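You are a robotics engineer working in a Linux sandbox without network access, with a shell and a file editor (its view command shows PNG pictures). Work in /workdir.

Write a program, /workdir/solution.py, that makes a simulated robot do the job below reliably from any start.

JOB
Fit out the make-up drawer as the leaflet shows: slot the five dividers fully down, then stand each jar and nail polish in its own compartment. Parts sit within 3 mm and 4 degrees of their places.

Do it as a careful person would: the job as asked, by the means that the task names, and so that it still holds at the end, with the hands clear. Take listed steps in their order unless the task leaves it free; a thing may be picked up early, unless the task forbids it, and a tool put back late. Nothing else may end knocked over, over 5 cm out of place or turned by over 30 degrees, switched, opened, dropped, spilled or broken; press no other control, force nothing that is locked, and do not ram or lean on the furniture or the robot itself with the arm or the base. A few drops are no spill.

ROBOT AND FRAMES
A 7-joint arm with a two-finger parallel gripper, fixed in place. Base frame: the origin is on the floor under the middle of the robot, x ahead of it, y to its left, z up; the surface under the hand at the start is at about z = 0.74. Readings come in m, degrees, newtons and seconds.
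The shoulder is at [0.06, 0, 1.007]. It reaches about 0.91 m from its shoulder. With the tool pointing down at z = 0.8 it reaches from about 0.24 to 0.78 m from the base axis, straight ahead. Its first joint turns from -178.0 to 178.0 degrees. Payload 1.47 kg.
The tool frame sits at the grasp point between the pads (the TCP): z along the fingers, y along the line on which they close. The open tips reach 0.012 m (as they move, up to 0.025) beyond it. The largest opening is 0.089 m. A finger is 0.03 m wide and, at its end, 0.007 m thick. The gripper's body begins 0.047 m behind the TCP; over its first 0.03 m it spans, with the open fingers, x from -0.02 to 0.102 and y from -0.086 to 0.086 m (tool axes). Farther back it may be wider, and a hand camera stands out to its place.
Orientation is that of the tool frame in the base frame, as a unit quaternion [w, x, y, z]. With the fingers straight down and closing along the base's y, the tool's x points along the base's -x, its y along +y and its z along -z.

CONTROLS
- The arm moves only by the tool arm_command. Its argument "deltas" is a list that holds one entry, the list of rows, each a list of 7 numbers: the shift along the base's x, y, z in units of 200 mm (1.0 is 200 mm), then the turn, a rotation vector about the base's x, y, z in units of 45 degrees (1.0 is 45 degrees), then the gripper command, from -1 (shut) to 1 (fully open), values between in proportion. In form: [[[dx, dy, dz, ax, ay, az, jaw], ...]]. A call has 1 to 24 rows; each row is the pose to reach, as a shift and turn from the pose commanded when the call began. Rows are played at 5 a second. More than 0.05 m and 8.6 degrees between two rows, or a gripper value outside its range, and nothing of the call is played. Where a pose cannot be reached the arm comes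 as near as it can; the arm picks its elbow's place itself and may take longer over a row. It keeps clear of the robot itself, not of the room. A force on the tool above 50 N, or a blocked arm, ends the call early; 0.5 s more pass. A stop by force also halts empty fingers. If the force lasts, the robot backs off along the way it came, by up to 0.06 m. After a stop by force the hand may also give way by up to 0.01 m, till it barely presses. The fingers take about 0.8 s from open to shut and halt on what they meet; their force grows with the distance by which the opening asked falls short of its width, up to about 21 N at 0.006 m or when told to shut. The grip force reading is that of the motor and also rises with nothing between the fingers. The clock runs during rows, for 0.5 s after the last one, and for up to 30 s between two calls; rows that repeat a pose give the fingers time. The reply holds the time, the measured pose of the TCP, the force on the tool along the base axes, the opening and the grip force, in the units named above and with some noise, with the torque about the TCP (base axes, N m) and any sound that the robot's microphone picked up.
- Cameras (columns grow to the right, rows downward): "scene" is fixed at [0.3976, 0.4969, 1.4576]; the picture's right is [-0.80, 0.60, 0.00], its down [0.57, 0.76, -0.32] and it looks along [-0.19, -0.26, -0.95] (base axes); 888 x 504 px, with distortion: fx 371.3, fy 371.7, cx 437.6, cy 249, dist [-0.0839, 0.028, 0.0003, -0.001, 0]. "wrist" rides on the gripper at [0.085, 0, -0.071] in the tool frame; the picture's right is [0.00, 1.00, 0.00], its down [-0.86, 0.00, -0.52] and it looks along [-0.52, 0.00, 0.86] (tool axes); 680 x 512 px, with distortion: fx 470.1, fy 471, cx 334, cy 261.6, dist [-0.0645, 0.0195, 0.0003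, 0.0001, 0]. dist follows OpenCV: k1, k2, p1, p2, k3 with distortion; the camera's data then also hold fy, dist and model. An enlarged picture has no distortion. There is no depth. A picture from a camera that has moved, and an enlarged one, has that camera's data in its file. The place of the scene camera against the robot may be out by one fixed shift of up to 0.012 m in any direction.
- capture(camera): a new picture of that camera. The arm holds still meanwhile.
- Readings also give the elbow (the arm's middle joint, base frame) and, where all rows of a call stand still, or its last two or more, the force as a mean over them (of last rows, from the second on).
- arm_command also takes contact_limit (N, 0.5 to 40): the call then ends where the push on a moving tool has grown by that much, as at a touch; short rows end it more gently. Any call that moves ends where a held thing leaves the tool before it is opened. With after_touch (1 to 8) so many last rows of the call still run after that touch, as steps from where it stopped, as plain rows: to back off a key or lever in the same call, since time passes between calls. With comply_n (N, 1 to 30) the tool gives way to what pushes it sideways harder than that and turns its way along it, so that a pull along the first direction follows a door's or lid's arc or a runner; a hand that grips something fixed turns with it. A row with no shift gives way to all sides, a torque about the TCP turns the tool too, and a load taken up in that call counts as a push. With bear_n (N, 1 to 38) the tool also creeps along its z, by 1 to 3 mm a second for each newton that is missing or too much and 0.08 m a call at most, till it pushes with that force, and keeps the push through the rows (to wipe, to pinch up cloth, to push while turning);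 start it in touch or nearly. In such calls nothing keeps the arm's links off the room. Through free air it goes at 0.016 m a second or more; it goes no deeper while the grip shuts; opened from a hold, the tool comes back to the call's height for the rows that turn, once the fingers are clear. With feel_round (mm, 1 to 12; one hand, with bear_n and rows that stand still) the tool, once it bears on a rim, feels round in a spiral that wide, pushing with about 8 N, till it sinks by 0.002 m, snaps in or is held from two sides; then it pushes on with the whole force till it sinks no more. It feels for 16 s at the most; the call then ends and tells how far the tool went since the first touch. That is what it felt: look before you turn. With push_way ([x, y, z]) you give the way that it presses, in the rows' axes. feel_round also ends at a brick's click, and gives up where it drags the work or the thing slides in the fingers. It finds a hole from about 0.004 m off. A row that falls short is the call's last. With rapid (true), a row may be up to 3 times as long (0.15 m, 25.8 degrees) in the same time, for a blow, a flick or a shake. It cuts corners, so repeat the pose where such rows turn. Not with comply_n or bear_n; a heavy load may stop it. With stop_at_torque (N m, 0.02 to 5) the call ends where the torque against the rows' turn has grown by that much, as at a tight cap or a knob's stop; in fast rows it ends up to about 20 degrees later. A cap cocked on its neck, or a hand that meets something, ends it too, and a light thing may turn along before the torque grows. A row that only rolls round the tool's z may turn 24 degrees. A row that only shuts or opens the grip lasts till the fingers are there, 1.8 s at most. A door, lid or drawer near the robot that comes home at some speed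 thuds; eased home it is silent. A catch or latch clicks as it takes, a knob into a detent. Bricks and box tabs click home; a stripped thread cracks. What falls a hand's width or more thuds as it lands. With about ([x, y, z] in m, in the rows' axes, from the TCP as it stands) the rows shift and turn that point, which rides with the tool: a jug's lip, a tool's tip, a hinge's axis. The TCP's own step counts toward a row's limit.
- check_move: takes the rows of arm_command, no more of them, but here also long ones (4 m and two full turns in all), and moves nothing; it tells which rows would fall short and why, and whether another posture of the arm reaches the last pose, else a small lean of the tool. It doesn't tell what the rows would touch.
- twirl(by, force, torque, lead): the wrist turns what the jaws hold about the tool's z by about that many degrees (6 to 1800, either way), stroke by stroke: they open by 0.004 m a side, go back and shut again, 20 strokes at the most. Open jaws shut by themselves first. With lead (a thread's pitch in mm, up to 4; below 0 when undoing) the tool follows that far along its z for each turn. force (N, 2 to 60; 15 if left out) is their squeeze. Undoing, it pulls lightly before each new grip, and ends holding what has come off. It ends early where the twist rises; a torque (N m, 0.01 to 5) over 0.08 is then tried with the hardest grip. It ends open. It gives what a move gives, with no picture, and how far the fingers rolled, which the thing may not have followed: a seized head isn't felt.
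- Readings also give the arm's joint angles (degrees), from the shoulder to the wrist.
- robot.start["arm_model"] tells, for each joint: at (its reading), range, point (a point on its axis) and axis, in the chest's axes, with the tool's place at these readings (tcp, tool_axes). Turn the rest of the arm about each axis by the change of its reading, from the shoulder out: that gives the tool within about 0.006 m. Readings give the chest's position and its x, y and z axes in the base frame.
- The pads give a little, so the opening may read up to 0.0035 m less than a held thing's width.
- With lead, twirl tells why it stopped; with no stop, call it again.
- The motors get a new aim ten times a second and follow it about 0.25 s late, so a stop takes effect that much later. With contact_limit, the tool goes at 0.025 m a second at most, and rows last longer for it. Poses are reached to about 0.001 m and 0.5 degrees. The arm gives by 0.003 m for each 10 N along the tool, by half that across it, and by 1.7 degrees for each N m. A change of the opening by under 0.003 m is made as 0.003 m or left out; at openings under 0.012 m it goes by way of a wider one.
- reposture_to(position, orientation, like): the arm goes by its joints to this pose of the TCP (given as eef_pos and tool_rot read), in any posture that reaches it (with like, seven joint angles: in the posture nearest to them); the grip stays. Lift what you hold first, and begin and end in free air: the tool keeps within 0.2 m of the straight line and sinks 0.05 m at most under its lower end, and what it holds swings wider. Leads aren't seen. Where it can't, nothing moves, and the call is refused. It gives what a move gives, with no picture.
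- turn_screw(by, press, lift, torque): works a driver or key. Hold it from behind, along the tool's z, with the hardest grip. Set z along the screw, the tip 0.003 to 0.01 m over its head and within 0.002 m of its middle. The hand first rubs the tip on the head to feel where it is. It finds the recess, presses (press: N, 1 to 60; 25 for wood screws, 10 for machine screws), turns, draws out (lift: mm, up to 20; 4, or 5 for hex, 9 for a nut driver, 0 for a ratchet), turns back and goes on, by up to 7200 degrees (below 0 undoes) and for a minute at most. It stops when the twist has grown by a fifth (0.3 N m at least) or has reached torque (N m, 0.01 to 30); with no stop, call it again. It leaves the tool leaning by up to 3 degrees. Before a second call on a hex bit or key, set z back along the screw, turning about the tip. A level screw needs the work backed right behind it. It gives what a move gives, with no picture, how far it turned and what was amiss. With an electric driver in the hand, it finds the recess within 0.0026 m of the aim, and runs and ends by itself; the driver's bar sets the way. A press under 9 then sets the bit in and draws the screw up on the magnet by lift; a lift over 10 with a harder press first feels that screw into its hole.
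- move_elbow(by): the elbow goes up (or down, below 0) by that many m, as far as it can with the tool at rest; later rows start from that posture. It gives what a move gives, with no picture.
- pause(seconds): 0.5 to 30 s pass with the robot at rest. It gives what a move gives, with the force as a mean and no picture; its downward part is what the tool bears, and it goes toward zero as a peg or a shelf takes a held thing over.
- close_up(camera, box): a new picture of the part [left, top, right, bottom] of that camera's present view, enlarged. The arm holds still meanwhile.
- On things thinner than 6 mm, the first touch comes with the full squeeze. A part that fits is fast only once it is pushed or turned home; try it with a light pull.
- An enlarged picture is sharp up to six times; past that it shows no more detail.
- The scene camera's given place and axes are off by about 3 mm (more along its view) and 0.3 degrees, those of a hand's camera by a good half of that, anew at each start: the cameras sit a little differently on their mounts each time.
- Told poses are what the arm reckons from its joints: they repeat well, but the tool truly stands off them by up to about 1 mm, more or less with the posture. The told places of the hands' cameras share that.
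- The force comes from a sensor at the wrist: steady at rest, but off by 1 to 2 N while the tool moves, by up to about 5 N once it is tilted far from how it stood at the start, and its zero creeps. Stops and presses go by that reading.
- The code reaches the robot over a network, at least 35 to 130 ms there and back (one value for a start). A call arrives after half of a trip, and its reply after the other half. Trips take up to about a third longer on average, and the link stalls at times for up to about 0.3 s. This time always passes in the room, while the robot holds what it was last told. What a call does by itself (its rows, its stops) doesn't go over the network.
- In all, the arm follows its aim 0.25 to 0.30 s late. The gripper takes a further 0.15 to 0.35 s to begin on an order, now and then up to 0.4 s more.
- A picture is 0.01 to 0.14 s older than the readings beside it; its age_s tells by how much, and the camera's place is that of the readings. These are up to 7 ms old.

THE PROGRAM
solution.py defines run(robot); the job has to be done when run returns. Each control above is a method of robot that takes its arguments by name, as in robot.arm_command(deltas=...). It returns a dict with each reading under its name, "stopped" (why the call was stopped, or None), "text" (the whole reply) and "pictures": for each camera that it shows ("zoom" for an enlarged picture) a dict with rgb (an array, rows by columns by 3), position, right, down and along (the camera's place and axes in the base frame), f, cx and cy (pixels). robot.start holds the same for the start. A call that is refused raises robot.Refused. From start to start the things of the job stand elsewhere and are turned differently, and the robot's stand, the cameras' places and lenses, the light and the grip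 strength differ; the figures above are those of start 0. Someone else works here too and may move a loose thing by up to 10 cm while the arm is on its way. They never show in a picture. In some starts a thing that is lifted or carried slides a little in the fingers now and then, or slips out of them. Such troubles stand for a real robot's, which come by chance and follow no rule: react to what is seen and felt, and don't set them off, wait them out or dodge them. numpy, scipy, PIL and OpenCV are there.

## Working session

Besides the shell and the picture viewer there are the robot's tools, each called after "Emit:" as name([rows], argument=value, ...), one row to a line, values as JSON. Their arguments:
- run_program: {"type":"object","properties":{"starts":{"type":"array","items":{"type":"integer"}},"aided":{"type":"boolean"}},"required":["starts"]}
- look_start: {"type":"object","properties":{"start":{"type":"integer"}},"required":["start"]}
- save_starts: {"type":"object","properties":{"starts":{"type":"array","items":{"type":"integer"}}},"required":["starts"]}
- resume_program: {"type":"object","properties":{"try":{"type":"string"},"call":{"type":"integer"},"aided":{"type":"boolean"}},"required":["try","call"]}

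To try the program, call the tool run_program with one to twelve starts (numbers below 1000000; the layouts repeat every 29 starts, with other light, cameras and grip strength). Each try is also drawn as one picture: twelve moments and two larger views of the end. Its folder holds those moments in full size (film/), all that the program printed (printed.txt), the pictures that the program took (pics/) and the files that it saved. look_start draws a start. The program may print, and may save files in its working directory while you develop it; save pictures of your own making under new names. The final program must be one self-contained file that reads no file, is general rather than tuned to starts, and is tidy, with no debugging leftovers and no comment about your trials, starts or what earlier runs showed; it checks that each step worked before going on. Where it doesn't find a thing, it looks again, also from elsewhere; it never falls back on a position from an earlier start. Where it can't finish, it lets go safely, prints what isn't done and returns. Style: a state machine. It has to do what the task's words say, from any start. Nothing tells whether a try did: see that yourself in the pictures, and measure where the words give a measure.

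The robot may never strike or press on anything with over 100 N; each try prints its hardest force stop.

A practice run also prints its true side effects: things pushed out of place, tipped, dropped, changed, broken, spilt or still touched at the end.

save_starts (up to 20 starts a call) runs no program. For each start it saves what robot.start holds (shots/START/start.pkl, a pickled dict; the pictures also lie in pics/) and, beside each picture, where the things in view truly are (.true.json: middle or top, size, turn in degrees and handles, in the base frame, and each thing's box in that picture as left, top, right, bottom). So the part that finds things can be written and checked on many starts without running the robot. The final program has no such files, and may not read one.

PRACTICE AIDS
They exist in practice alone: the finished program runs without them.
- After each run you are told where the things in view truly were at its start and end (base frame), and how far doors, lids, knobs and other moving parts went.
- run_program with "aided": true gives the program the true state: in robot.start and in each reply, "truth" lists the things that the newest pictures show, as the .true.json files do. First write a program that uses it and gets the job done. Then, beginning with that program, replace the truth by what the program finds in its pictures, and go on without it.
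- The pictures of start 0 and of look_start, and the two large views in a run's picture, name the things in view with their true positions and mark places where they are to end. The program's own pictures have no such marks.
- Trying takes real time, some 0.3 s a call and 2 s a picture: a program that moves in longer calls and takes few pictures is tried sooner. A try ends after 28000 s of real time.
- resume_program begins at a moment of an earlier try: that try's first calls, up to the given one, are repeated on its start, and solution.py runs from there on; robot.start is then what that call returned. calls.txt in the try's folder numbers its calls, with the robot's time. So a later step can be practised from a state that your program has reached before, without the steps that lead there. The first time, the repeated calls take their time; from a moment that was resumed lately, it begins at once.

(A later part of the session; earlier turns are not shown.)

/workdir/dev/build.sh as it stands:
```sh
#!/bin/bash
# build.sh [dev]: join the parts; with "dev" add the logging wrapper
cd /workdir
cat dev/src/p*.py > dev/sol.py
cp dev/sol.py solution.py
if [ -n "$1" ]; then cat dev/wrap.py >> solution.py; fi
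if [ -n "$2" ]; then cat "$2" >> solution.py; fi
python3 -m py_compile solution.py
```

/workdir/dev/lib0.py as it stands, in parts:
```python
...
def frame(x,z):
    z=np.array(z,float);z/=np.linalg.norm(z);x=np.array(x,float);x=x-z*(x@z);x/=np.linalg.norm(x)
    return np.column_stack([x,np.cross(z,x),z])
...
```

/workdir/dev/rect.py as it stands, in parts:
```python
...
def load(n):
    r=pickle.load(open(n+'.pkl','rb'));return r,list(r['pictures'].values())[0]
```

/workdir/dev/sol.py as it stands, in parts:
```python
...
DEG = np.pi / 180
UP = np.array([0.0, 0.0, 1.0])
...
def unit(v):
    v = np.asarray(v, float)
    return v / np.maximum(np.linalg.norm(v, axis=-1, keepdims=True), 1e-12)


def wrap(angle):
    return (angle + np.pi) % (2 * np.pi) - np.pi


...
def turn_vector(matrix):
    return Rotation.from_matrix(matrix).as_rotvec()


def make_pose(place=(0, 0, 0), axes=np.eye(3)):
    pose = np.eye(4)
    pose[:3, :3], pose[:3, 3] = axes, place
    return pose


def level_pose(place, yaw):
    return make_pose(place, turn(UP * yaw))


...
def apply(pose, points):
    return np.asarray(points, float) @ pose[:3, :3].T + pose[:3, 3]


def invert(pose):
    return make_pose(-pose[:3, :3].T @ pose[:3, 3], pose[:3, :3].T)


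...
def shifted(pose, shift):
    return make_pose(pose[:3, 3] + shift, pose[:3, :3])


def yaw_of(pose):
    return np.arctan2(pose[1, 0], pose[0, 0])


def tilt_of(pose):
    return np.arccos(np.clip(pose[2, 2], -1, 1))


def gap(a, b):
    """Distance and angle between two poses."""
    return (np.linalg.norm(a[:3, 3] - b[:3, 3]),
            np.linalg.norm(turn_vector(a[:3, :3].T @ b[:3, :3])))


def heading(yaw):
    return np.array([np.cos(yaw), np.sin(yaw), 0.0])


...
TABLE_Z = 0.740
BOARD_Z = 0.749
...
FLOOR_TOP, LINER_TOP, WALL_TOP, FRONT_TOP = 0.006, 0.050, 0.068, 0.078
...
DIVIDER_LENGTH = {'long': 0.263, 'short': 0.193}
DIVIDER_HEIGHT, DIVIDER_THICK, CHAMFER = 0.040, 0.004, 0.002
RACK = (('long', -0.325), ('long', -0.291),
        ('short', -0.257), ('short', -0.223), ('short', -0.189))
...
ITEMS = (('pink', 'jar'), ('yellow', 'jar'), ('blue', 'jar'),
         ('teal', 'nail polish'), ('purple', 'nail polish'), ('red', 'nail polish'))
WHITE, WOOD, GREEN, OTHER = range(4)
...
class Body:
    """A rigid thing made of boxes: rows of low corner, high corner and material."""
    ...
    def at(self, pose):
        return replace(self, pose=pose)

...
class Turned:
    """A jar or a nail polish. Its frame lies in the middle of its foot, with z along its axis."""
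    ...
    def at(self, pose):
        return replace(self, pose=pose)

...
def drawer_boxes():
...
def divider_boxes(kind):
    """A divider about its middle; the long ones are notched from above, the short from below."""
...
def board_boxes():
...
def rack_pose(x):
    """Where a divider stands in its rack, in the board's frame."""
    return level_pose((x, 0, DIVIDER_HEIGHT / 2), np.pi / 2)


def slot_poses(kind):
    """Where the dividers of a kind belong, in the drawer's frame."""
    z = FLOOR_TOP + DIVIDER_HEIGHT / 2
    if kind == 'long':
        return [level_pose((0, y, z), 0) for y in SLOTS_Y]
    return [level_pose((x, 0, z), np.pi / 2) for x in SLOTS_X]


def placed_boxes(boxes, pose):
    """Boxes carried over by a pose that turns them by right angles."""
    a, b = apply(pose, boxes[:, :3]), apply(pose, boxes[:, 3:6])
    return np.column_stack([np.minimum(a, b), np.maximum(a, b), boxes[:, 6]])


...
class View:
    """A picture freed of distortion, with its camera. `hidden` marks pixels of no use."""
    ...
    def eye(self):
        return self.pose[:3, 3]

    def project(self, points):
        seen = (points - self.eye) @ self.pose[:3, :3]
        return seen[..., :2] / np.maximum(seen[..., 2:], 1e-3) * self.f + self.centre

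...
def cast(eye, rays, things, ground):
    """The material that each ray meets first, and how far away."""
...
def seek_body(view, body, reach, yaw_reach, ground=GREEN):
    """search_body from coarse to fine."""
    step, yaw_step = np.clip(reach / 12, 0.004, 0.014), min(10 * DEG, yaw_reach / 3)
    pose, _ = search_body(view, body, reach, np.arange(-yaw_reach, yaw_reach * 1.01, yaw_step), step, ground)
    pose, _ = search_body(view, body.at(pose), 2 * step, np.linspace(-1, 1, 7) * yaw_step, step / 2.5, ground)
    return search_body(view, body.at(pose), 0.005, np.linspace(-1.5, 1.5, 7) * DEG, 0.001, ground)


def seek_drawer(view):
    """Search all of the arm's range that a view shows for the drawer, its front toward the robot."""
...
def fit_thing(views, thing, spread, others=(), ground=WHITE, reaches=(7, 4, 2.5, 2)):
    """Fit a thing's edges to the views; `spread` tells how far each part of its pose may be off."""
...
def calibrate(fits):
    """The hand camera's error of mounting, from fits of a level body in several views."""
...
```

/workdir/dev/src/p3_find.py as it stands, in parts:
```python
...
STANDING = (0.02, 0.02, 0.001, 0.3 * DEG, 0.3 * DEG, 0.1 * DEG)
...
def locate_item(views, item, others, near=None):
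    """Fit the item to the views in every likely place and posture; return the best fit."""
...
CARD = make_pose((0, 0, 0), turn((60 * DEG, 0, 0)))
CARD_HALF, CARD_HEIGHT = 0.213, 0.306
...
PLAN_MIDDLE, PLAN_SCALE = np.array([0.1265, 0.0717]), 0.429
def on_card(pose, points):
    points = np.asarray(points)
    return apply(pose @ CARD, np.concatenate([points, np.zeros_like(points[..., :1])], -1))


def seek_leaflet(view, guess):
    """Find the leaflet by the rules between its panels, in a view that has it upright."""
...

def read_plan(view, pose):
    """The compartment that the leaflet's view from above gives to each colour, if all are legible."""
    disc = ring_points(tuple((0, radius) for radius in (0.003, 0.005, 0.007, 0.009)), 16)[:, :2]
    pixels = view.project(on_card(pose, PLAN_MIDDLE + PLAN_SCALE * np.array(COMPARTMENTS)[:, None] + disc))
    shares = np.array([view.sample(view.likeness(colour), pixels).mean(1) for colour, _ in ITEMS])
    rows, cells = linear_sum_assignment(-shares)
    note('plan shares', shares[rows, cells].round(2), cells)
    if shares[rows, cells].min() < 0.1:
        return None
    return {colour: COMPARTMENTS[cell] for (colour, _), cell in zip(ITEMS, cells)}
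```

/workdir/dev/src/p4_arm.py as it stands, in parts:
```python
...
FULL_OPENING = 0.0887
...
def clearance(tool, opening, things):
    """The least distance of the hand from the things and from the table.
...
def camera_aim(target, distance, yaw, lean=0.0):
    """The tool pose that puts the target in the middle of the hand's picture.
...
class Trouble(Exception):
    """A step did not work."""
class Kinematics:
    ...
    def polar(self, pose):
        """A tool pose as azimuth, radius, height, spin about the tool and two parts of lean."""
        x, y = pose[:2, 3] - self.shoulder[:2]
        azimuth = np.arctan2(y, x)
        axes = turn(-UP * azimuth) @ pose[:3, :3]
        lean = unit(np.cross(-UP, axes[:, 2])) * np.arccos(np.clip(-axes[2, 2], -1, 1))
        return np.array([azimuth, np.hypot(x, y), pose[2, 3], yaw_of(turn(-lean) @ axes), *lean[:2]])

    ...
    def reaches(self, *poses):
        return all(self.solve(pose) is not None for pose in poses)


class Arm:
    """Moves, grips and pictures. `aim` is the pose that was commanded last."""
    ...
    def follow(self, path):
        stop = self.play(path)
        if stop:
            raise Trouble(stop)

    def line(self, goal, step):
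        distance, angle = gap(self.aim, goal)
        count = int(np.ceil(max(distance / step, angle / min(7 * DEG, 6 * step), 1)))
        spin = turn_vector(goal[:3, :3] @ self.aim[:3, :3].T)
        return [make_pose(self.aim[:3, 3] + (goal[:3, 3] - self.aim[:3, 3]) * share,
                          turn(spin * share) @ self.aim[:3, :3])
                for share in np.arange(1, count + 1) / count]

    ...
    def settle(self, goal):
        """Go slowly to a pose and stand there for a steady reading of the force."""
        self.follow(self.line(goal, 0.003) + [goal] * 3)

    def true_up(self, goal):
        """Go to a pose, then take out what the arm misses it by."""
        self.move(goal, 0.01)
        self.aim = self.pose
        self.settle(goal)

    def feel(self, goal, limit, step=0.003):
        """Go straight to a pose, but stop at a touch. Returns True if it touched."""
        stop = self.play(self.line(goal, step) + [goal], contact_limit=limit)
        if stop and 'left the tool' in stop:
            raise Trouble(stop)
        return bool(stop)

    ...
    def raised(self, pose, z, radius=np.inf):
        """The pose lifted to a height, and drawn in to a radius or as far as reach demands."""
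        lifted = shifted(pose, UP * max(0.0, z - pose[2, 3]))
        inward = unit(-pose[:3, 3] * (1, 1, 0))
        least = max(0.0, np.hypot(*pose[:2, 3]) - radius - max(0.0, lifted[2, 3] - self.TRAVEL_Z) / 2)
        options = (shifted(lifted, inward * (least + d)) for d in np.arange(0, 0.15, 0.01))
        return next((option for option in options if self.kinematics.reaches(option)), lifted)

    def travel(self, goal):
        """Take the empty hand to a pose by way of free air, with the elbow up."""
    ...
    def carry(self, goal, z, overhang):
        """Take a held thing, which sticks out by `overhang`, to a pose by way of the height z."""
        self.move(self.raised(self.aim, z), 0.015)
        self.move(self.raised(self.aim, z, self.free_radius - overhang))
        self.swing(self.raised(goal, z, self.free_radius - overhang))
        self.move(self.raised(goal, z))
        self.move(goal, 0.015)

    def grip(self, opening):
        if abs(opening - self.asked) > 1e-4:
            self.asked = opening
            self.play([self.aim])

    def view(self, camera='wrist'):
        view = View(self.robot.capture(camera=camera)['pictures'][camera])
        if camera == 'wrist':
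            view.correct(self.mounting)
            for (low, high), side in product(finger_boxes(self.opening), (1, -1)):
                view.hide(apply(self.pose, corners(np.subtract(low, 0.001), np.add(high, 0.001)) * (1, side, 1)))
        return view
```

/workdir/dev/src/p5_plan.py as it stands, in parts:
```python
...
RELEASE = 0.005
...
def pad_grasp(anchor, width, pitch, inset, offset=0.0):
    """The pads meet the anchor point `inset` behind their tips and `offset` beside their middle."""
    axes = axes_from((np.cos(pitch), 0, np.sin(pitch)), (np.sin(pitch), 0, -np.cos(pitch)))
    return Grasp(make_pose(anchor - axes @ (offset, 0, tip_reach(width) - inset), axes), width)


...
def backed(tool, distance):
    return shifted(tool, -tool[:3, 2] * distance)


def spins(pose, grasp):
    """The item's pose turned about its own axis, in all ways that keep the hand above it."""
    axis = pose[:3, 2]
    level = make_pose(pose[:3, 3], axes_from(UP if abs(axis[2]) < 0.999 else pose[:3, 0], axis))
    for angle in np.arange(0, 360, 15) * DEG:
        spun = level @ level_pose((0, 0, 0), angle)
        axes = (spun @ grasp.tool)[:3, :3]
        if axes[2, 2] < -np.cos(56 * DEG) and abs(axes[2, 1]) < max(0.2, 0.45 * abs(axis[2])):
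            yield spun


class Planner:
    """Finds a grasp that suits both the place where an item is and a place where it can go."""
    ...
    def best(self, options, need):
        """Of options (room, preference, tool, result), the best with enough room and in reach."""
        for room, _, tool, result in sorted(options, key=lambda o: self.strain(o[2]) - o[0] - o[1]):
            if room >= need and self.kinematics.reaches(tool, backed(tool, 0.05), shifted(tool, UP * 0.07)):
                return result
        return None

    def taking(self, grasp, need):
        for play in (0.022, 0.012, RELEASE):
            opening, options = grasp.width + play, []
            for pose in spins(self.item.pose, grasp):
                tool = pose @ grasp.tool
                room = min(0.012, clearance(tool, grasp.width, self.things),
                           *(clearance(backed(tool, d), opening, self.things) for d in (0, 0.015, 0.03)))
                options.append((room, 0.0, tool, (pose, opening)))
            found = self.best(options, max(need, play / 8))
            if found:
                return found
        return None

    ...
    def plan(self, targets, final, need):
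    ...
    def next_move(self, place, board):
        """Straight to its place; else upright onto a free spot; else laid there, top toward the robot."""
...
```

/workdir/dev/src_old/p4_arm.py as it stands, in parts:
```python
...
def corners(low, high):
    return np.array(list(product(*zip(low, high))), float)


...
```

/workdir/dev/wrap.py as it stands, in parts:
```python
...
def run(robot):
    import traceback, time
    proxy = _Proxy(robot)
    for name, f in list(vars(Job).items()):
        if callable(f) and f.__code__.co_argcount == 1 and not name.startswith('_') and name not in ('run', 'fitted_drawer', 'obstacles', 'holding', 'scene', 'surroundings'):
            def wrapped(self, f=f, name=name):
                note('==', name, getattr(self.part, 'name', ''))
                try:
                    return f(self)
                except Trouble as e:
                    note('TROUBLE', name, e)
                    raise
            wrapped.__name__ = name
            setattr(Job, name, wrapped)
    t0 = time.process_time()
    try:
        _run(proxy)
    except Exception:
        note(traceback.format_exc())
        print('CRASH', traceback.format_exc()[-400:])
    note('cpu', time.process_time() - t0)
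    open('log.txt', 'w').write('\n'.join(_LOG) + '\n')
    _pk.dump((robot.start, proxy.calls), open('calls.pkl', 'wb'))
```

```bash
cd /workdir; cat > dev/src/p7_job.py <<'E'


# ---------------------------------------------------------------- the job

# How far each part of a pose may be off (x, y, z, then the turns about them) when it is fitted.
LEVEL = (0.02, 0.02, 0.0005, 0.1 * DEG, 0.1 * DEG, 3 * DEG)
LOOSE = (0.02, 0.02, 0.004, 0.5 * DEG, 0.5 * DEG, 3 * DEG)
IN_RACK = (0.01, 0.005, 0.0005, 0.2 * DEG, 0.1 * DEG, 2 * DEG)
IN_SLOT = (0.0003, 0.0003, 0.01, 0.2 * DEG, 3 * DEG, 0.1 * DEG)
IN_HAND = (0.003, 0.0005, 0.005, 0.5 * DEG, 2 * DEG, 0.1 * DEG)
RESTING = (0.004, 0.004, 0.004, 3 * DEG, 3 * DEG, 0.1 * DEG)
WIDE = (14, 8, 4, 2.5, 2)

HALF_TURN = level_pose((0, 0, 0), np.pi)
HOVER = 0.09
NEAR_SEAT = 0.022
TOLERANCE = 0.002
LEAST_SUPPORT = {'jar': 0.55, 'nail polish': 0.38}


@dataclass(eq=False)
class Part:
    """A divider or an item: its model, and its place in the drawer's frame."""
    name: str
    kind: str
    model: object
    place: np.ndarray = None
    done: bool = False
    picks: int = 0


def dead_band(value, width):
    return np.sign(value) * np.maximum(abs(value) - width, 0)


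class Job:
    MOST_TROUBLES, MOST_PICKS = 30, 8

    def __init__(self, robot):
        self.arm = Arm(robot)
        self.kinematics = self.arm.kinematics
        self.drawer = self.board = self.plan = None
        self.leaflets, self.dividers, self.items = [], [], []
        self.drawer_found = self.calibrated = self.surveyed = self.inspected = False
        self.part = self.move = self.hold = self.taken_at = None
        self.close_views, self.troubles = [], []

    def run(self):
        state = self.choose
        while state:
            try:
                state = state()
            except (Trouble, self.arm.robot.Refused) as trouble:
                self.troubles.append(str(trouble))
                state = self.recover if len(self.troubles) < self.MOST_TROUBLES + 4 else None
        self.report()

    def report(self):
        missing = [p.name for p in self.dividers + self.items if not p.done]
        if missing or not self.dividers:
            print('Not done:', ', '.join(missing) if self.dividers else 'any of it', '-', *self.troubles[-1:])
        else:
            print('The drawer is fitted out.')

    # -- what is known of the scene

    def fitted_drawer(self):
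        """The drawer with the dividers that are in it."""
        boxes = [placed_boxes(d.model.boxes, d.place) for d in self.dividers if d.done]
        return Body(np.vstack([self.drawer.boxes, *boxes]), self.drawer.pose)

    def surroundings(self, but=None):
        """All things that have been found, apart from the drawer and its dividers."""
        parts = [d for d in self.dividers if not d.done] + self.items
        things = [p.model for p in parts if p is not but and p.model.pose is not None]
        return [thing for thing in (self.board, *self.leaflets, *things) if thing]

    def scene(self, but=None):
        return [self.fitted_drawer(), *self.surroundings(but)]

    def in_drawer(self, x, y, z):
        return apply(self.drawer.pose, (x, y, z))

    @property
    def back(self):
        """The direction from the drawer's front to its back."""
        return yaw_of(self.drawer.pose) + np.pi / 2

    # -- looking

    def look(self, target, distance, yaw, lean=0.0):
        """A picture of the target from the hand, which leans and turns further if it has to."""
        for swing, more in product((0, 40, -40, 90, -90, 180), range(0, 46, 5)):
            pose = camera_aim(target, distance, yaw + swing * DEG, lean + more * DEG)
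            if self.kinematics.reaches(pose) and clearance(pose, FULL_OPENING, self.scene()) > 0.02:
                self.arm.travel(pose)
                self.arm.grip(FULL_OPENING)
                return self.arm.view()
        raise Trouble('there is no pose to look from')

    def track_drawer(self, view, spread=LEVEL):
        """Fit the drawer in a view, searching for it if it has been moved. What is in it goes along."""
        ground = WHITE if self.board else GREEN
        drawer, others = self.fitted_drawer(), self.surroundings()
        fit = fit_thing([view], drawer, spread, others, ground)
        if fit.support < 0.6:
            pose, _ = seek_body(view, drawer, 0.12, 24 * DEG)
            fit = max(fit, fit_thing([view], drawer.at(pose), spread, others, ground, WIDE), key=lambda f: f.count)
        note('drawer', fit)
        self.drawer_found = fit.support > 0.5 and fit.count >= 30
        if not self.drawer_found:
            raise Trouble('the drawer is not seen')
        self.drawer.pose = level_pose((*fit.pose[:2, 3], BOARD_Z), yaw_of(fit.pose))
        for part in self.dividers + self.items:
            if part.done:
                part.model.pose = self.drawer.pose @ part.place
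        return fit

    def locate(self, part, views, near=None):
        """Find an item in some views, and stand its model on the ground if it is upright."""
        others = self.scene(part)
        fit = locate_item(views, part.model, others, near)
        note('locate', part.name, fit)
        if fit.support < LEAST_SUPPORT[part.kind]:
            return False
        part.model.pose = fit.pose
        middle = part.model.middle
        ground = middle[2] - cast(middle, -UP[None], [self.drawer, self.board], OTHER)[1][0]
        if tilt_of(fit.pose) < 8 * DEG and abs(fit.pose[2, 3] - ground) < 0.006:
            part.model.pose = make_pose((*middle[:2], ground))
            part.model.pose = fit_thing(views, part.model, STANDING, others, reaches=(4, 3, 2)).pose
        return True

    def misplacement(self, part, view):
        """How far an item stands from its place."""
        place = self.drawer.pose @ part.place
        fit = fit_thing([view], part.model.at(place), STANDING, self.scene(part), reaches=WIDE)
        note('placed', part.name, fit, apply(invert(self.drawer.pose), fit.pose[:3, 3]) - part.place[:3, 3])
        return np.linalg.norm((fit.pose - place)[:2, 3]) if fit.support > LEAST_SUPPORT[part.kind] else np.inf

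    # -- states: what comes next

    def choose(self):
        """Name the first step that is still to be done."""
        self.part = next((p for p in self.dividers + self.items if not p.done), None)
        if len(self.troubles) >= self.MOST_TROUBLES or (self.part and self.part.picks >= self.MOST_PICKS):
            return self.withdraw
        if not self.drawer_found:
            return self.find_drawer
        if not self.calibrated:
            return self.calibrate_camera
        if not self.plan:
            return self.read_leaflet
        if not self.board:
            return self.find_rack
        if self.part in self.dividers:
            return self.find_divider
        if not self.surveyed:
            return self.survey_items
        if self.part:
            return self.find_item
        return self.withdraw if self.inspected else self.inspect

    def recover(self):
        """After a trouble: put back what is held, and get the hand into free air."""
        arm = self.arm
        if arm.holding:
            arm.carry(shifted(self.taken_at, UP * 0.05), max(self.taken_at[2, 3] + HOVER, 0.90), 0.06)
            arm.feel(shifted(self.taken_at, -UP * 0.003), 5)
            arm.grip(arm.opening + 0.010)
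        arm.move(arm.raised(arm.aim, Arm.TRAVEL_Z), 0.015)
        return self.choose

    def withdraw(self):
        self.arm.move(self.arm.raised(self.arm.aim, 1.0, self.arm.free_radius))
        return None

    # -- states: getting to know the scene

    def find_drawer(self):
        """Search the scene camera's picture first, then look round with the hand."""
        arm, views = self.arm, []
        start = np.arctan2(arm.pose[1, 3], arm.pose[0, 3])
        for swing in (None, 0, -45, 45, -90, 90, -135, 135):
            if swing is not None:
                arm.travel(camera_aim(0.55 * heading(start + swing * DEG) + BOARD_Z * UP, 0.5,
                                      start + swing * DEG, 31 * DEG))
            pose, score = seek_drawer(arm.view('scene' if swing is None else 'wrist'))
            note('seek', pose, score)
            if score > 0.55:
                self.drawer = Body(drawer_boxes(), pose)
                view = self.look(self.in_drawer(0, 0.02, 0), 0.45, self.back, 31 * DEG)
                self.drawer.pose, score = seek_body(view, self.fitted_drawer(), 0.12, 24 * DEG)
                note('seek', self.drawer.pose, score)
                if score > 0.6:
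                    self.track_drawer(view, LOOSE)
                    return self.choose
        raise Trouble('the drawer is not found')

    def calibrate_camera(self):
        """Views of the drawer from several sides tell how the hand's camera really sits."""
        fits = []
        for distance, side, lean in ((0.45, 0, 31), (0.29, 90, 10), (0.29, -90, 10), (0.29, 0, 10)):
            view = self.look(self.in_drawer(0, 0, 0.02), distance, self.back + side * DEG, lean * DEG)
            fits.append(self.track_drawer(view, LOOSE))
        self.arm.mounting = calibrate(fits)
        note('mounting', self.arm.mounting)
        self.track_drawer(view)
        self.calibrated = True
        return self.choose

    def find_leaflet(self, x, y):
        """Look for a leaflet that stands about there, in the drawer's frame. It becomes an obstacle."""
        view = self.look(self.in_drawer(0.92 * x, y + 0.03, 0.07), 0.47, self.back, 62 * DEG)
        pose, score = seek_leaflet(view, self.drawer.pose @ level_pose((x, y, TABLE_Z - BOARD_Z), 0))
        note('leaflet', pose, score)
        if score < 0.62:
            return None
        self.leaflets.append(Body(np.array([(-CARD_HALF, 0, -0.1, CARD_HALF, CARD_HEIGHT, 0, OTHER)]), pose @ CARD))
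        return view, pose

    def read_leaflet(self):
        for y, x in product((0.24, 0.31, 0.17), (0, -0.12, 0.12)):
            self.leaflets = []
            found = self.find_leaflet(x, y)
            if found:
                view, pose = found
                self.plan = read_plan(self.arm.close_up(view, plan_corners(pose)), pose)
                note('plan', self.plan)
            if self.plan:
                self.arm.free_radius = pose[:3, 3] @ pose[:3, 1] - 0.07
                x, y, _ = apply(invert(self.drawer.pose), pose[:3, 3])
                self.find_leaflet(x + 2 * CARD_HALF + 0.06, y + 0.04)
                return self.choose
        raise Trouble('the leaflet cannot be read')

    def find_rack(self):
        """Fit the board, which carries the rack with the dividers."""
        rack = [placed_boxes(divider_boxes(kind), rack_pose(x)) for kind, x in RACK]
        board = Body(np.vstack([board_boxes(), *rack]), self.drawer.pose)
        views = [self.look(self.in_drawer(0.26, 0.02, 0), 0.47, self.back, 31 * DEG)]
        for x in (-0.24, -0.14, -0.34):
            views.append(self.look(self.in_drawer(x, 0.02, 0), 0.47, self.back, 31 * DEG))
            pose, _ = seek_body(views[-1], board, 0.14, 24 * DEG, WHITE)
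            fit = fit_thing(views, board.at(pose), LEVEL, [self.drawer], WHITE, WIDE)
            note('board', fit)
            if fit.support > 0.6:
                self.board = Body(board_boxes(), level_pose((*fit.pose[:2, 3], BOARD_Z), yaw_of(fit.pose)))
                self.dividers = [Part(f'{kind} divider', kind, Body(divider_boxes(kind), self.board.pose @ rack_pose(x)))
                                 for kind, x in RACK]
                self.items = [Part(f'{colour} {kind}', kind, Turned(colour, kind, None),
                                   make_pose((*self.plan[colour], FLOOR_TOP))) for colour, kind in ITEMS]
                return self.choose
        raise Trouble('the rack is not found')

    # -- taking and aiming, for all parts

    def take(self, tool, grasp, opening):
        """Close in from just above, grip, check the width and lift."""
        arm = self.arm
        self.part.picks += 1
        if arm.feel(tool, 5, 0.004):
            arm.move(backed(arm.aim, 0.03), 0.01)
            raise Trouble('the fingers met something')
        arm.grip(0.0)
        note('gripped', arm.reading)
        if not arm.holding or not -0.005 < arm.opening - grasp.width < 0.002:
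            arm.grip(opening)
            raise Trouble('the part is not between the fingers')
        self.hold, self.taken_at = invert(grasp.tool), tool
        arm.move(shifted(tool, UP * 0.02), 0.007)

    def tool_over(self, pose, height):
        """The tool's pose with the held part at a height over a pose."""
        return shifted(pose @ invert(self.hold), UP * height)

    def aim_over_place(self, view):
        """Follow the drawer until the held part hangs over its place."""
        part, arm = self.part, self.arm
        for _ in range(4):
            part.model.pose = arm.pose @ self.hold
            self.track_drawer(view)
            place = self.drawer.pose @ part.place
            if np.linalg.norm((place - part.model.pose)[:2, 3]) < 0.008:
                return place
            arm.carry(self.tool_over(place, HOVER), arm.aim[2, 3], 0.0)
            view = arm.view()
        raise Trouble('the drawer does not stay put')

    # -- states: dividers

    def find_divider(self):
        part = self.part
        pose = part.model.pose = self.board.pose @ rack_pose(RACK[self.dividers.index(part)][1])
        view = self.look(pose[:3, 3] + UP * 0.02, 0.29, yaw_of(pose), 31 * DEG)
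        fit = fit_thing([view], part.model, IN_RACK, self.scene(part))
        note('divider', fit)
        if fit.support < 0.7:
            note('LOST')
            self.look(pose[:3, 3], 0.45, yaw_of(pose), 31 * DEG)
            self.look(self.in_drawer(0, 0, 0), 0.45, self.back, 31 * DEG)
            return self.withdraw
        part.model.pose = level_pose((*fit.pose[:2, 3], BOARD_Z + DIVIDER_HEIGHT / 2), yaw_of(fit.pose))
        return self.pick_divider

    def pick_divider(self):
        part, arm = self.part, self.arm
        for lean in np.arange(0, 41, 4) * DEG:
            grasp = pad_grasp(np.array([0.012 * np.tan(lean), 0, 0]), DIVIDER_THICK, lean, 0.0)
            tool = part.model.pose @ grasp.tool
            if self.kinematics.reaches(tool, shifted(tool, UP * 0.06)):
                break
        note('lean', lean / DEG)
        arm.travel(shifted(tool, UP * 0.06))
        arm.grip(0.018)
        arm.true_up(shifted(tool, UP * 0.035))
        fit = fit_thing([arm.view()], part.model, (0.0002, *IN_RACK[1:]), self.scene(part), reaches=WIDE)
        note('hover', fit)
        if fit.support < 0.6 or gap(fit.pose, part.model.pose)[0] > 0.003:
            raise Trouble('the divider has moved')
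        self.take(tool, grasp, 0.018)
        arm.move(shifted(tool, UP * 0.06), 0.015)
        return self.carry_divider

    def carry_divider(self):
        part = self.part
        taken = [d.place[:3, 3] for d in self.dividers if d.done and d.kind == part.kind]
        slot = next(s for s in slot_poses(part.kind) if not any(np.allclose(s[:3, 3], t) for t in taken))
        options = []
        for place in (slot, slot @ HALF_TURN):
            tool = self.tool_over(self.drawer.pose @ place, 0)
            if self.kinematics.reaches(tool, shifted(tool, UP * HOVER)):
                options.append((abs(self.kinematics.polar(tool)[3]), place))
        if not options:
            raise Trouble('the slot is out of reach')
        part.place = min(options, key=lambda o: o[0])[1]
        hover = self.tool_over(self.drawer.pose @ part.place, HOVER)
        self.arm.carry(hover, hover[2, 3], 0.06)
        return self.slot_divider

    def slot_divider(self):
        """Go down in short steps, give way to side forces, and back off from snags."""
        arm, half = self.arm, DIVIDER_LENGTH[self.part.kind] / 2
        seat = self.aim_over_place(arm.view())
        height, drag, snags, sweep = HOVER - 0.002, 0.0, 0, 0.0007
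        arm.true_up(self.tool_over(seat, height))
        zero, lever = arm.wrench, invert(self.hold)[:3, 3] + UP * DIVIDER_HEIGHT / 2

        def sense():
            arm.settle(self.tool_over(seat, height))
            force, torque = (arm.wrench - zero) @ seat[:3, :3]
            note('h', height * 1e3, force.round(1), (torque + np.cross(lever, force)).round(2))
            return force, torque + np.cross(lever, force)

        while height > -0.008:
            height -= 0.0025 if height > NEAR_SEAT else 0.004
            force, torque = sense()
            give, twist = 0.0003 * dead_band(force[:2], 0.5), 0.0003 * dead_band(torque[2], 0.05) / half ** 2
            if height < NEAR_SEAT and force[2] > 7:
                break
            if height >= NEAR_SEAT and force[2] > drag + 0.9:
                snags += 1
                if snags > 20:
                    raise Trouble('the divider does not go in')
                height += 0.003
                eased, _ = sense()
                drag, cue = max(0.0, -eased[2]), (force - eased)[:2]
                if np.linalg.norm(cue) > 0.5:
                    give = 0.0008 * unit(cue)
                elif height > LINER_TOP + 0.005 and abs(torque[1]) > 0.05:
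                    give = np.array([0.0015 * np.sign(torque[1]), 0])
                elif drag < 0.5:
                    give, sweep = np.array([0, sweep]), -sweep - 0.0007 * np.sign(sweep)
                note('SNAG', drag, give * 1e3)
                seat = seat @ level_pose((*give.clip(-0.003, 0.003), 0), twist)
                arm.settle(self.tool_over(seat, height))
            else:
                seat = seat @ level_pose((*give.clip(-0.0012, 0.0012), 0), twist)
        else:
            raise Trouble('the divider meets no floor')
        self.stop_height = (arm.pose @ self.hold)[2, 3] - seat[2, 3]
        note('seated', self.stop_height * 1e3, snags, (invert(self.drawer.pose @ self.part.place) @ seat)[:3, 3] * 1e3)
        arm.settle(self.tool_over(seat, self.stop_height + 0.0005))
        arm.grip(0.014)
        arm.move(shifted(arm.aim, UP * 0.06))
        return self.check_divider

    def check_divider(self):
        part = self.part
        part.model.pose = self.drawer.pose @ part.place
        view = self.look(part.model.pose[:3, 3], 0.3, self.back + (0 if part.kind == 'long' else np.pi / 2), -5 * DEG)
        drawer = self.track_drawer(view)
        seat = drawer.pose @ part.place
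        fit = fit_thing([view], part.model.at(seat), IN_SLOT, self.scene(part), reaches=WIDE)
        ends = np.array([(-0.5, 0, 0), (0.5, 0, 0)]) * DIVIDER_LENGTH[part.kind]
        note('check', fit, (apply(fit.pose, ends) - apply(seat, ends))[:, 2] * 1e3)
        if fit.support < 0.5:
            raise Trouble('the divider is not in its slots')
        part.model.pose = self.drawer.pose @ part.place
        if self.stop_height > 0.0015 or (apply(fit.pose, ends) - apply(seat, ends))[:, 2].max() > 0.0025:
            return self.press_divider
        part.done = True
        return self.choose

    def press_divider(self):
        """Press on its top edge near both ends with the shut fingers; that also tells its height."""
        part, arm = self.part, self.arm
        heights = []
        for x in np.array((-1, 1, -1)) * (DIVIDER_LENGTH[part.kind] / 2 - 0.035):
            press = pad_grasp(np.array([x, 0, DIVIDER_HEIGHT / 2]), 0.0, 0.0, 0.0)
            tool = min((part.model.pose @ press.tool @ spin for spin in (np.eye(4), HALF_TURN)),
                       key=lambda t: abs(wrap(self.kinematics.polar(t)[3] - 0.3)))
            if not heights:
                arm.travel(shifted(tool, UP * 0.05))
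                arm.grip(0.0)
            arm.move(shifted(tool, UP * 0.05))
            arm.feel(shifted(tool, -UP * 0.006), 10)
            heights.append(arm.pose[2, 3] - tool[2, 3])
            arm.move(shifted(tool, UP * 0.05))
        note('pressed', np.array(heights) * 1e3)
        if max(heights[1:]) > TOLERANCE:
            raise Trouble('the divider is not fully down')
        part.done = True
        return self.choose

    # -- states: jars and nail polishes

    def overview(self, x):
        return self.look(self.in_drawer(x, -0.01, 0), 0.46, self.back - np.pi / 2, 31 * DEG)

    def survey_items(self):
        views = [self.overview(x) for x in (0.10, 0.32)]
        self.track_drawer(views[0])
        for part in self.items:
            self.locate(part, views)
        self.surveyed = True
        return self.choose

    def search_item(self):
        """Look over the whole table for an item that is not where it was."""
        part, views = self.part, []
        part.model.pose = None
        for x in (0.32, 0.10, -0.12, -0.34, 0.5):
            views.append(self.overview(x))
            if len(views) > 1 and self.locate(part, views[-2:]):
                return self.find_item
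        raise Trouble(f'the {part.name} is not found')

    def find_item(self):
        """Two close views give the item's place and posture."""
        part = self.part
        if part.model.pose is None:
            return self.search_item
        middle = part.model.middle
        azimuth = np.arctan2(middle[1], middle[0])
        self.close_views = [self.look(middle, 0.27, azimuth + side * DEG) for side in (-55, 55)]
        if not self.locate(part, self.close_views, middle):
            part.model.pose = None
            raise Trouble(f'the {part.name} is not where it was')
        if np.linalg.norm(part.model.middle - middle) > 0.04:
            raise Trouble(f'the {part.name} has moved')
        return self.plan_move

    def plan_move(self):
        part = self.part
        planner = Planner(self.kinematics, part.model, self.scene(part))
        self.move = planner.next_move(self.drawer.pose @ part.place, self.board)
        note('move', self.move.final, self.move.source, self.move.target, self.move.opening, self.move.grasp.tool[:3, 3] * 1e3, 180 - tilt_of(self.move.grasp.tool) / DEG)
        part.model.pose = self.move.source
        if self.move.final:
            part.place = invert(self.drawer.pose) @ self.move.target
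        return self.pick_item

    def pick_item(self):
        part, arm, move = self.part, self.arm, self.move
        arm.grip(move.opening)
        arm.travel(stand_off(move.source @ move.grasp.tool))
        view, others = arm.view(), self.scene(part)
        spread = STANDING if tilt_of(move.source) < 2 * DEG else RESTING
        fit = fit_thing([view], part.model, spread, others)
        note('hover', fit)
        if fit.support < LEAST_SUPPORT[part.kind] or gap(fit.pose, move.source)[0] > 0.005:
            raise Trouble(f'the {part.name} has moved')
        part.model.pose = fit_thing([view, *self.close_views], part.model, spread, others).pose
        note('refined', part.model.pose)
        tool = part.model.pose @ move.grasp.tool
        arm.true_up(backed(tool, 0.035))
        self.take(tool, move.grasp, move.opening)
        hover = self.tool_over(move.target, HOVER)
        arm.carry(hover, max(hover[2, 3], 0.90), 0.03)
        return self.set_item

    def set_item(self):
        """See how the item sits in the fingers, and lower it until it touches."""
        part, arm, move = self.part, self.arm, self.move
        view = arm.view()
        fit = fit_thing([view], part.model.at(arm.pose @ self.hold), IN_HAND, reaches=(24, 12, 6, 4, 3))
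        change = invert(arm.pose @ self.hold) @ fit.pose
        note('in hand', fit, np.r_[change[:3, 3], turn_vector(change[:3, :3])])
        if fit.support > LEAST_SUPPORT[part.kind]:
            self.hold = invert(arm.pose) @ fit.pose
        target = self.aim_over_place(view) if move.final else move.target
        arm.true_up(self.tool_over(target, HOVER - 0.012))
        if not arm.feel(self.tool_over(target, 0.006), 4, 0.005):
            arm.feel(self.tool_over(target, -0.006), 3.5, 0.0015)
        part.model.pose = arm.pose @ self.hold
        note('set', part.model.pose, (part.model.pose - target)[:3, 3] * 1e3, arm.reading)
        if part.model.pose[2, 3] - target[2, 3] > 0.018:
            raise Trouble(f'something is in the way of the {part.name}')
        arm.grip(move.grasp.width + RELEASE)
        arm.move(shifted(arm.aim, UP * 0.025), 0.008)
        return self.check_item if move.final else self.choose

    def check_item(self):
        part = self.part
        view = self.look(self.in_drawer(*part.place[:2, 3] * 0.6, 0.04), 0.24, self.back, 31 * DEG)
        self.track_drawer(view)
        part.done = self.misplacement(part, view) < TOLERANCE
        return self.choose

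    def inspect(self):
        """A last look at everything in the drawer."""
        view = self.look(self.in_drawer(0, 0, 0.04), 0.3, self.back, 31 * DEG)
        self.track_drawer(view)
        for part in self.items:
            part.done = self.misplacement(part, view) < 1.4 * TOLERANCE
        self.inspected = all(part.done for part in self.items)
        return self.choose


def note(*what):
    pass


def run(robot):
    Job(robot).run()
E
python3 - <<'E'
p='/workdir/dev/src/p4_arm.py'
s=open(p).read()
s+='''

    def close_up(self, view, points):
        """An enlarged picture of the part of the hand's present view that holds some points."""
        pixels = np.clip(view.project(points) - View.BORDER, 0, np.array(view.size) - 2 * View.BORDER - 1)
        box = np.concatenate([pixels.min(0), pixels.max(0)]).astype(int).tolist()
        zoom = View(self.robot.close_up(camera='wrist', box=box)['pictures']['zoom'])
        zoom.pose = view.pose @ invert(view.told) @ zoom.told
        return zoom
'''
s=s.replace("        return view\n\n\n    def close_up","        return view\n\n    def close_up")
s=s.replace("self.follow(self.line(goal, 0.003) + [goal] * 3)","self.follow(self.line(goal, 0.003) + [goal] * 2)")
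open(p,'w').write(s)
p='/workdir/dev/src/p3_find.py'
s=open(p).read()
s=s.replace('''def read_plan(view''','''def plan_corners(pose):
    return on_card(pose, PLAN_MIDDLE + corners((-0.08, -0.07), (0.08, 0.07)))


def read_plan(view''')
open(p,'w').write(s)
p='/workdir/dev/src/p5_plan.py'
s=open(p).read()
s=s.replace('''def spins(pose''','''def stand_off(tool):
    """The pose from which the tool closes in along its fingers."""
    return backed(tool, -0.05 / tool[2, 2])


def spins(pose''')
s=s.replace("reaches(tool, backed(tool, 0.05),","reaches(tool, stand_off(tool),")
s=s.replace("for d in (0, 0.015, 0.03)))","for d in (0, 0.015, 0.03, 0.05)))")
open(p,'w').write(s)
p='/workdir/dev/wrap.py'
s=open(p).read()
s=s.replace("'scene', 'surroundings')","'scene', 'surroundings', 'choose', 'report')")
open(p,'w').write(s)
E
tail -c 900 dev/src/p4_arm.py; dev/build.sh dev; grep -n "mean force" -r runs/012_start7/calls.txt | head -2; python3 - <<'E'
import pickle
s,c=pickle.load(open('/workdir/runs/012_start7/calls.pkl','rb'))
print(c[37][2]['text']); print(c[37][2].keys()); print(len(c[37][1]['deltas'][0]))
E
```

```text
f.aim])

    def view(self, camera='wrist'):
        view = View(self.robot.capture(camera=camera)['pictures'][camera])
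        if camera == 'wrist':
            view.correct(self.mounting)
            for (low, high), side in product(finger_boxes(self.opening), (1, -1)):
                view.hide(apply(self.pose, corners(np.subtract(low, 0.001), np.add(high, 0.001)) * (1, side, 1)))
        return view

    def close_up(self, view, points):
        """An enlarged picture of the part of the hand's present view that holds some points."""
        pixels = np.clip(view.project(points) - View.BORDER, 0, np.array(view.size) - 2 * View.BORDER - 1)
        box = np.concatenate([pixels.min(0), pixels.max(0)]).astype(int).tolist()
        zoom = View(self.robot.close_up(camera='wrist', box=box)['pictures']['zoom'])
        zoom.pose = view.pose @ invert(view.told) @ zoom.told
        return zoom
clock: 63.0
eef_pos: [0.4805, 0.2597, 0.8601]
tool_rot: [-0.051, 0.701, 0.709, 0.049]
force: [0.1, 0.0, -0.5]
mean force: [0.16, -0.02, -0.52]
torque: [0.04, 0.01, 0.01]
gripper_width: 0.004
finger_force: 26.1
joint angles: [24.7, 10.3, 4.8, 124.3, 9.4, 42.1, -68.0]
elbow: [0.1531, 0.047, 1.2858]
joints allow a turn about the tool's z of: [250.0, -110.0]
chest position: [0.0002, -0.0, 1.0071]
chest axes: [[1.0, 0.0, 0.0], [0.0, 1.0, 0.0], [0.0, 0.0, 1.0]]
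dict_keys(['stopped', 'text', 'clock', 'eef_pos', 'tool_rot', 'force', 'mean force', 'torque', 'gripper_width', 'finger_force', 'joint angles', 'elbow', "joints allow a turn about the tool's z of", 'chest position', 'chest axes', 'truth', 'pictures'])
4
```

Emit:
run_program(starts=[0,7,9], aided=true)

```text
start 0: the program ran to its end; ended at 240 s after 168 calls; force stops 0; side effects: none; picture: runs/013_start0/film.png
truly, at the start (base frame, m): make-up drawer middle [0.214, 0.509, 0.788], turned -47.0 degrees; long divider middle [-0.016, 0.74, 0.769], turned 43.0 degrees; long divider middle [0.008, 0.715, 0.769], turned 43.0 degrees; short divider middle [0.031, 0.69, 0.769], turned 43.0 degrees; short divider middle [0.054, 0.665, 0.769], turned 43.0 degrees; short divider middle [0.077, 0.64, 0.769], turned 43.0 degrees; pink jar middle [0.479, 0.303, 0.777], turned 40.0 degrees; blue jar middle [0.154, 0.311, 0.777], turned -79.0 degrees; yellow jar middle [0.296, 0.149, 0.777], turned 49.0 degrees; red nail polish middle [0.391, 0.39, 0.779], turned 173.0 degrees; purple nail polish middle [0.566, 0.465, 0.758], turned -48.0 degrees; teal nail polish middle [0.341, 0.311, 0.779], turned 175.0 degrees; green work board middle [0.207, 0.502, 0.751], turned -47.0 degrees
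truly, at the end (base frame, m): make-up drawer middle [0.214, 0.509, 0.788], turned -47.0 degrees; long divider middle [-0.015, 0.739, 0.777], turned 43.0 degrees; long divider middle [0.008, 0.715, 0.769], turned 43.0 degrees; short divider middle [0.031, 0.69, 0.769], turned 43.0 degrees; short divider middle [0.054, 0.665, 0.769], turned 43.0 degrees; short divider middle [0.077, 0.64, 0.769], turned 43.0 degrees; pink jar middle [0.479, 0.303, 0.777], turned 40.0 degrees; blue jar middle [0.154, 0.311, 0.777], turned -79.0 degrees; yellow jar middle [0.296, 0.149, 0.777], turned 49.0 degrees; red nail polish middle [0.391, 0.39, 0.779], turned 173.0 degrees; purple nail polish middle [0.566, 0.465, 0.758], turned -48.0 degrees; teal nail polish middle [0.341, 0.311, 0.779], turned 175.0 degrees; green work board middle [0.207, 0.502, 0.751], turned -47.0 degrees; drawer leaflet middle [0.433, 0.746, 0.873], turned -37.0 degrees
Not done: long divider, long divider, short divider, short divider, short divider, pink jar, yellow jar, blue jar, teal nail polish, purple nail polish, red nail polish - the arm fell short

start 7: the program ran to its end; ended at 1645 s after 1202 calls; force stops 0; side effects: none; picture: runs/013_start7/film.png
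truly, at the start (base frame, m): make-up drawer middle [0.498, 0.262, 0.788], turned -89.0 degrees; long divider middle [0.485, 0.587, 0.769], turned 1.0 degrees; long divider middle [0.486, 0.553, 0.769], turned 1.0 degrees; short divider middle [0.486, 0.519, 0.769], turned 1.0 degrees; short divider middle [0.486, 0.485, 0.769], turned 1.0 degrees; short divider middle [0.487, 0.451, 0.769], turned 1.0 degrees; pink jar middle [0.622, -0.03, 0.777], turned 158.0 degrees; blue jar middle [0.55, -0.036, 0.777], turned 84.0 degrees; yellow jar middle [0.397, -0.033, 0.777], turned 165.0 degrees; red nail polish middle [0.512, 0.03, 0.779], turned 125.0 degrees; purple nail polish middle [0.603, 0.065, 0.779], turned 136.0 degrees; teal nail polish middle [0.442, 0.068, 0.779], turned -8.0 degrees
truly, at the end (base frame, m): make-up drawer middle [0.496, 0.261, 0.788], turned -89.0 degrees; long divider middle [0.476, 0.261, 0.775], turned 91.0 degrees; long divider middle [0.54, 0.262, 0.775], turned 91.0 degrees; short divider middle [0.491, 0.518, 0.769], turned 1.0 degrees; short divider middle [0.486, 0.485, 0.769], turned 1.0 degrees; short divider middle [0.487, 0.451, 0.769], turned 1.0 degrees; green work board middle [0.488, 0.262, 0.751], turned -89.0 degrees; purple t-shirt middle [0.529, 0.758, 0.773], its own corners (two of the hem, then the upper outer ends) [[0.551, 0.701, 0.741], [0.504, 0.751, 0.741], [0.539, 0.863, 0.744], [0.565, 0.786, 0.741]], the middle of its top edge [0.559, 0.77, 0.802], 18% lying open; drawer leaflet middle [0.819, 0.313, 0.873], turned -92.0 degrees
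Not done: short divider, short divider, short divider, pink jar, yellow jar, blue jar, teal nail polish, purple nail polish, red nail polish - the arm fell short

start 9: the program ran to its end; ended at 1229 s after 898 calls; force stops 0; side effects: none; picture: runs/013_start9/film.png
truly, at the start (base frame, m): make-up drawer middle [0.29, 0.502, 0.788], turned -45.0 degrees; long divider middle [0.053, 0.725, 0.769], turned 45.0 degrees; long divider middle [0.077, 0.701, 0.769], turned 45.0 degrees; short divider middle [0.101, 0.677, 0.769], turned 45.0 degrees; short divider middle [0.125, 0.653, 0.769], turned 45.0 degrees; short divider middle [0.149, 0.629, 0.769], turned 45.0 degrees; pink jar middle [0.675, 0.318, 0.764], turned -130.0 degrees; blue jar middle [0.376, 0.126, 0.774], turned 141.0 degrees; yellow jar middle [0.474, 0.199, 0.777], turned -37.0 degrees; red nail polish middle [0.421, 0.317, 0.779], turned 73.0 degrees; purple nail polish middle [0.561, 0.41, 0.779], turned 130.0 degrees; teal nail polish middle [0.461, 0.362, 0.779], turned 29.0 degrees; green work board middle [0.283, 0.495, 0.751], turned -45.0 degrees
truly, at the end (base frame, m): make-up drawer middle [0.28, 0.483, 0.788], turned -46.0 degrees; long divider middle [0.267, 0.47, 0.775], turned 134.0 degrees; long divider middle [0.083, 0.696, 0.777], turned 47.0 degrees; short divider middle [0.101, 0.677, 0.769], turned 45.0 degrees; short divider middle [0.125, 0.652, 0.769], turned 45.0 degrees; short divider middle [0.149, 0.628, 0.769], turned 45.0 degrees; pink jar middle [0.675, 0.318, 0.764], turned -130.0 degrees; blue jar middle [0.375, 0.124, 0.773], turned 143.0 degrees; yellow jar middle [0.474, 0.198, 0.777], turned -37.0 degrees; red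 nail polish middle [0.421, 0.316, 0.779], turned 73.0 degrees; purple nail polish middle [0.561, 0.41, 0.779], turned 130.0 degrees; teal nail polish middle [0.461, 0.361, 0.779], turned 29.0 degrees; green work board middle [0.282, 0.495, 0.751], turned -45.0 degrees; drawer leaflet middle [0.49, 0.737, 0.873], turned -39.0 degrees
Not done: long divider, short divider, short divider, short divider, pink jar, yellow jar, blue jar, teal nail polish, purple nail polish, red nail polish - the divider does not go in
```

```bash
cd /workdir; head -c 2500 runs/013_start0/log.txt; echo ....; grep -n -m8 -B3 TROUBLE runs/013_start7/log.txt | cut -c1-200 | head -60; echo; grep -n -m3 TROUBLE runs/013_start9/log.txt
```

```text
[0] == find_drawer 
[1] seek P([217.4 522.4 749. ] yaw -47.67 tilt 0.0) 0.8048
[3] seek P([222.4 519.4 749. ] yaw -47.17 tilt 0.0) 0.7886
[3] drawer Fit([222.  519.  747.8] yaw -46.77 tilt 0.17 sup 0.97 n 193 sig [0.08 0.13 0.15 0.18 0.14 0.03])
[3] == calibrate_camera 
[5] drawer Fit([222.3 518.6 747.9] yaw -46.78 tilt 0.23 sup 0.99 n 201 sig [0.09 0.14 0.16 0.17 0.14 0.03])
[7] drawer Fit([221.5 517.4 747.5] yaw -46.75 tilt 0.12 sup 0.80 n 108 sig [0.1  0.07 0.08 0.1  0.05 0.03])
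[9] drawer Fit([223.1 518.4 747.6] yaw -46.76 tilt 0.19 sup 0.82 n 110 sig [0.11 0.07 0.08 0.09 0.05 0.03])
[11] drawer Fit([221.9 518.6 747.6] yaw -46.69 tilt 0.19 sup 0.82 n 210 sig [0.06 0.05 0.06 0.05 0.09 0.02])
[11] mounting [ 1.49  0.91 -1.25  0.06 -0.12 -0.03]
[11] drawer Fit([222.3 517.9 749. ] yaw -46.71 tilt 0.10 sup 0.83 n 212 sig [0.06 0.05 0.06 0.04 0.07 0.02])
[11] == read_leaflet 
[13] leaflet P([373.  668.5 740. ] yaw -37.11 tilt 0.0) 0.762
[14] plan shares [1000.    810.    990.     22.92   23.49   24.64] [ 2000.   11000.    5000.     515.66   401.07     0.  ]
[14] plan {'pink': (-0.0975, 0.0635), 'yellow': (0.0975, 0.0635), 'blue': (-0.0325, 0.0635), 'teal': (0.0975, -0.0635), 'purple': (0.0325, 0.0), 'red': (-0.0975, -0.0635)}
[16] leaflet P([736.4 368.2 740. ] yaw -44.71 tilt 0.0) 0.7177
[16] == find_rack 
[20] board Fit([205.8 502.9 747.7] yaw -46.86 tilt 0.14 sup 0.89 n 471 sig [0.07 0.1  0.14 0.08 0.03 0.01])
[20] == find_divider long divider
[23] divider Fit([-16.4 739.7 769.3] yaw 43.32 tilt 0.01 sup 1.00 n 82 sig [0.17 0.09 0.29 0.19 0.1  0.06])
[23] == pick_divider long divider
[23] lean 12
[31] hover Fit([-16.3 739.6 769.4] yaw 43.35 tilt 0.01 sup 1.00 n 46 sig [0.2  0.08 0.49 0.18 0.1  0.07])
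[33] gripped R([-18.4 737.7 792.8] F[-0.2, 0.3, 0.3] T[-0.05, -0.03, 0.0] w4.1 ff18.9 )
[35] == carry_divider long divider
[38] == slot_divider long divider
[39] drawer Fit([222.9 517.9 749.2] yaw -46.70 tilt 0.01 sup 0.87 n 54 sig [0.1  0.18 0.34 0.1  0.08 0.04])
[42] h 85.5 [ 0.2  0.4 -0.2] [-0.07  0.01 -0.01]
[43] h 83 [ 0.1  0.5 -0.2] [-0.07 -0.01 -0.03]
[44] h 80.5 [ 0.4  0.4 -0.3] [-0.08  0.06 -0.02]
[45] h 78 [ 0.1  0.4 -0.4] [-0.08 -0.   -0.01]
[46] h 75.5 [-0.2  0.1 -0.2] [ 0.01 -0.05 -0.  ]
[47] h 73 [ 0.5  0.1 -0.5] [-0.02  0.08 -0.01]
[48] h 70.5 [ 0.4  0.6 -0.2] [-0.1   0.06 -0.02]
[49] h 68 [0.3 0.5 0.1] [-0.09  0.06 -0.02]
[50] h 65.5 [-0.1  0.1 -0.3] [-0.01 -0.03 -0.01]
[51] h 63 [-0.1  0.2 -0.1] [-0.04 -0.03 -0.01]
[52] h 60.5 [-0.   0.3 -0.1] ....
58-[72] h 4.5 [-0.2  0.2  0. ] [-0.03 -0.04 -0.02]
59-[73] h 0.5 [-0.1  0.2 -0.3] [-0.02 -0.02 -0.01]
60-[74] h -3.5 [-1.6  2.3  5.4] [-0.07 -0.18 -0.01]
61:[75] TROUBLE slot_divider the arm fell short
62-[75] == recover long divider
63:[76] TROUBLE recover the arm fell short
--
107-[140] h 5 [-0.1  0.2  0.4] [-0.03 -0.02  0.02]
108-[141] h 1 [-0.2  0.4  0.4] [-0.05 -0.04  0.04]
109-[142] h -3 [-0.8  1.8  4.4] [-0.09 -0.06  0.02]
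110:[143] TROUBLE slot_divider the arm fell short
111-[143] == recover long divider
112:[144] TROUBLE recover the arm fell short
--
159-[211] h 5.5 [-0.1  0.   0.1] [-0. -0. -0.]
160-[212] h 1.5 [-0.1  0.   0. ] [-0. -0. -0.]
161-[213] h -2.5 [-0.5  1.5  3.9] [-0.02  0.21 -0.08]
162:[214] TROUBLE slot_divider the arm fell short
163-[214] == recover long divider
164:[216] TROUBLE recover the arm fell short
--
205-[277] h 4.5 [ 0.1 -0.  -0.1] [-0.02  0.01 -0.01]
206-[278] h 0.5 [0.5 0.2 0.9] [-0.05  0.13  0.02]
207-[279] h -3.5 [-0.9  2.6  6.6] [-0.08  0.15  0.04]
208:[280] TROUBLE slot_divider the arm fell short
209-[280] == recover long divider
210:[281] TROUBLE recover the arm fell short

61:[74] TROUBLE slot_divider the arm fell short
63:[75] TROUBLE recover the arm fell short
107:[136] TROUBLE slot_divider the arm fell short
```

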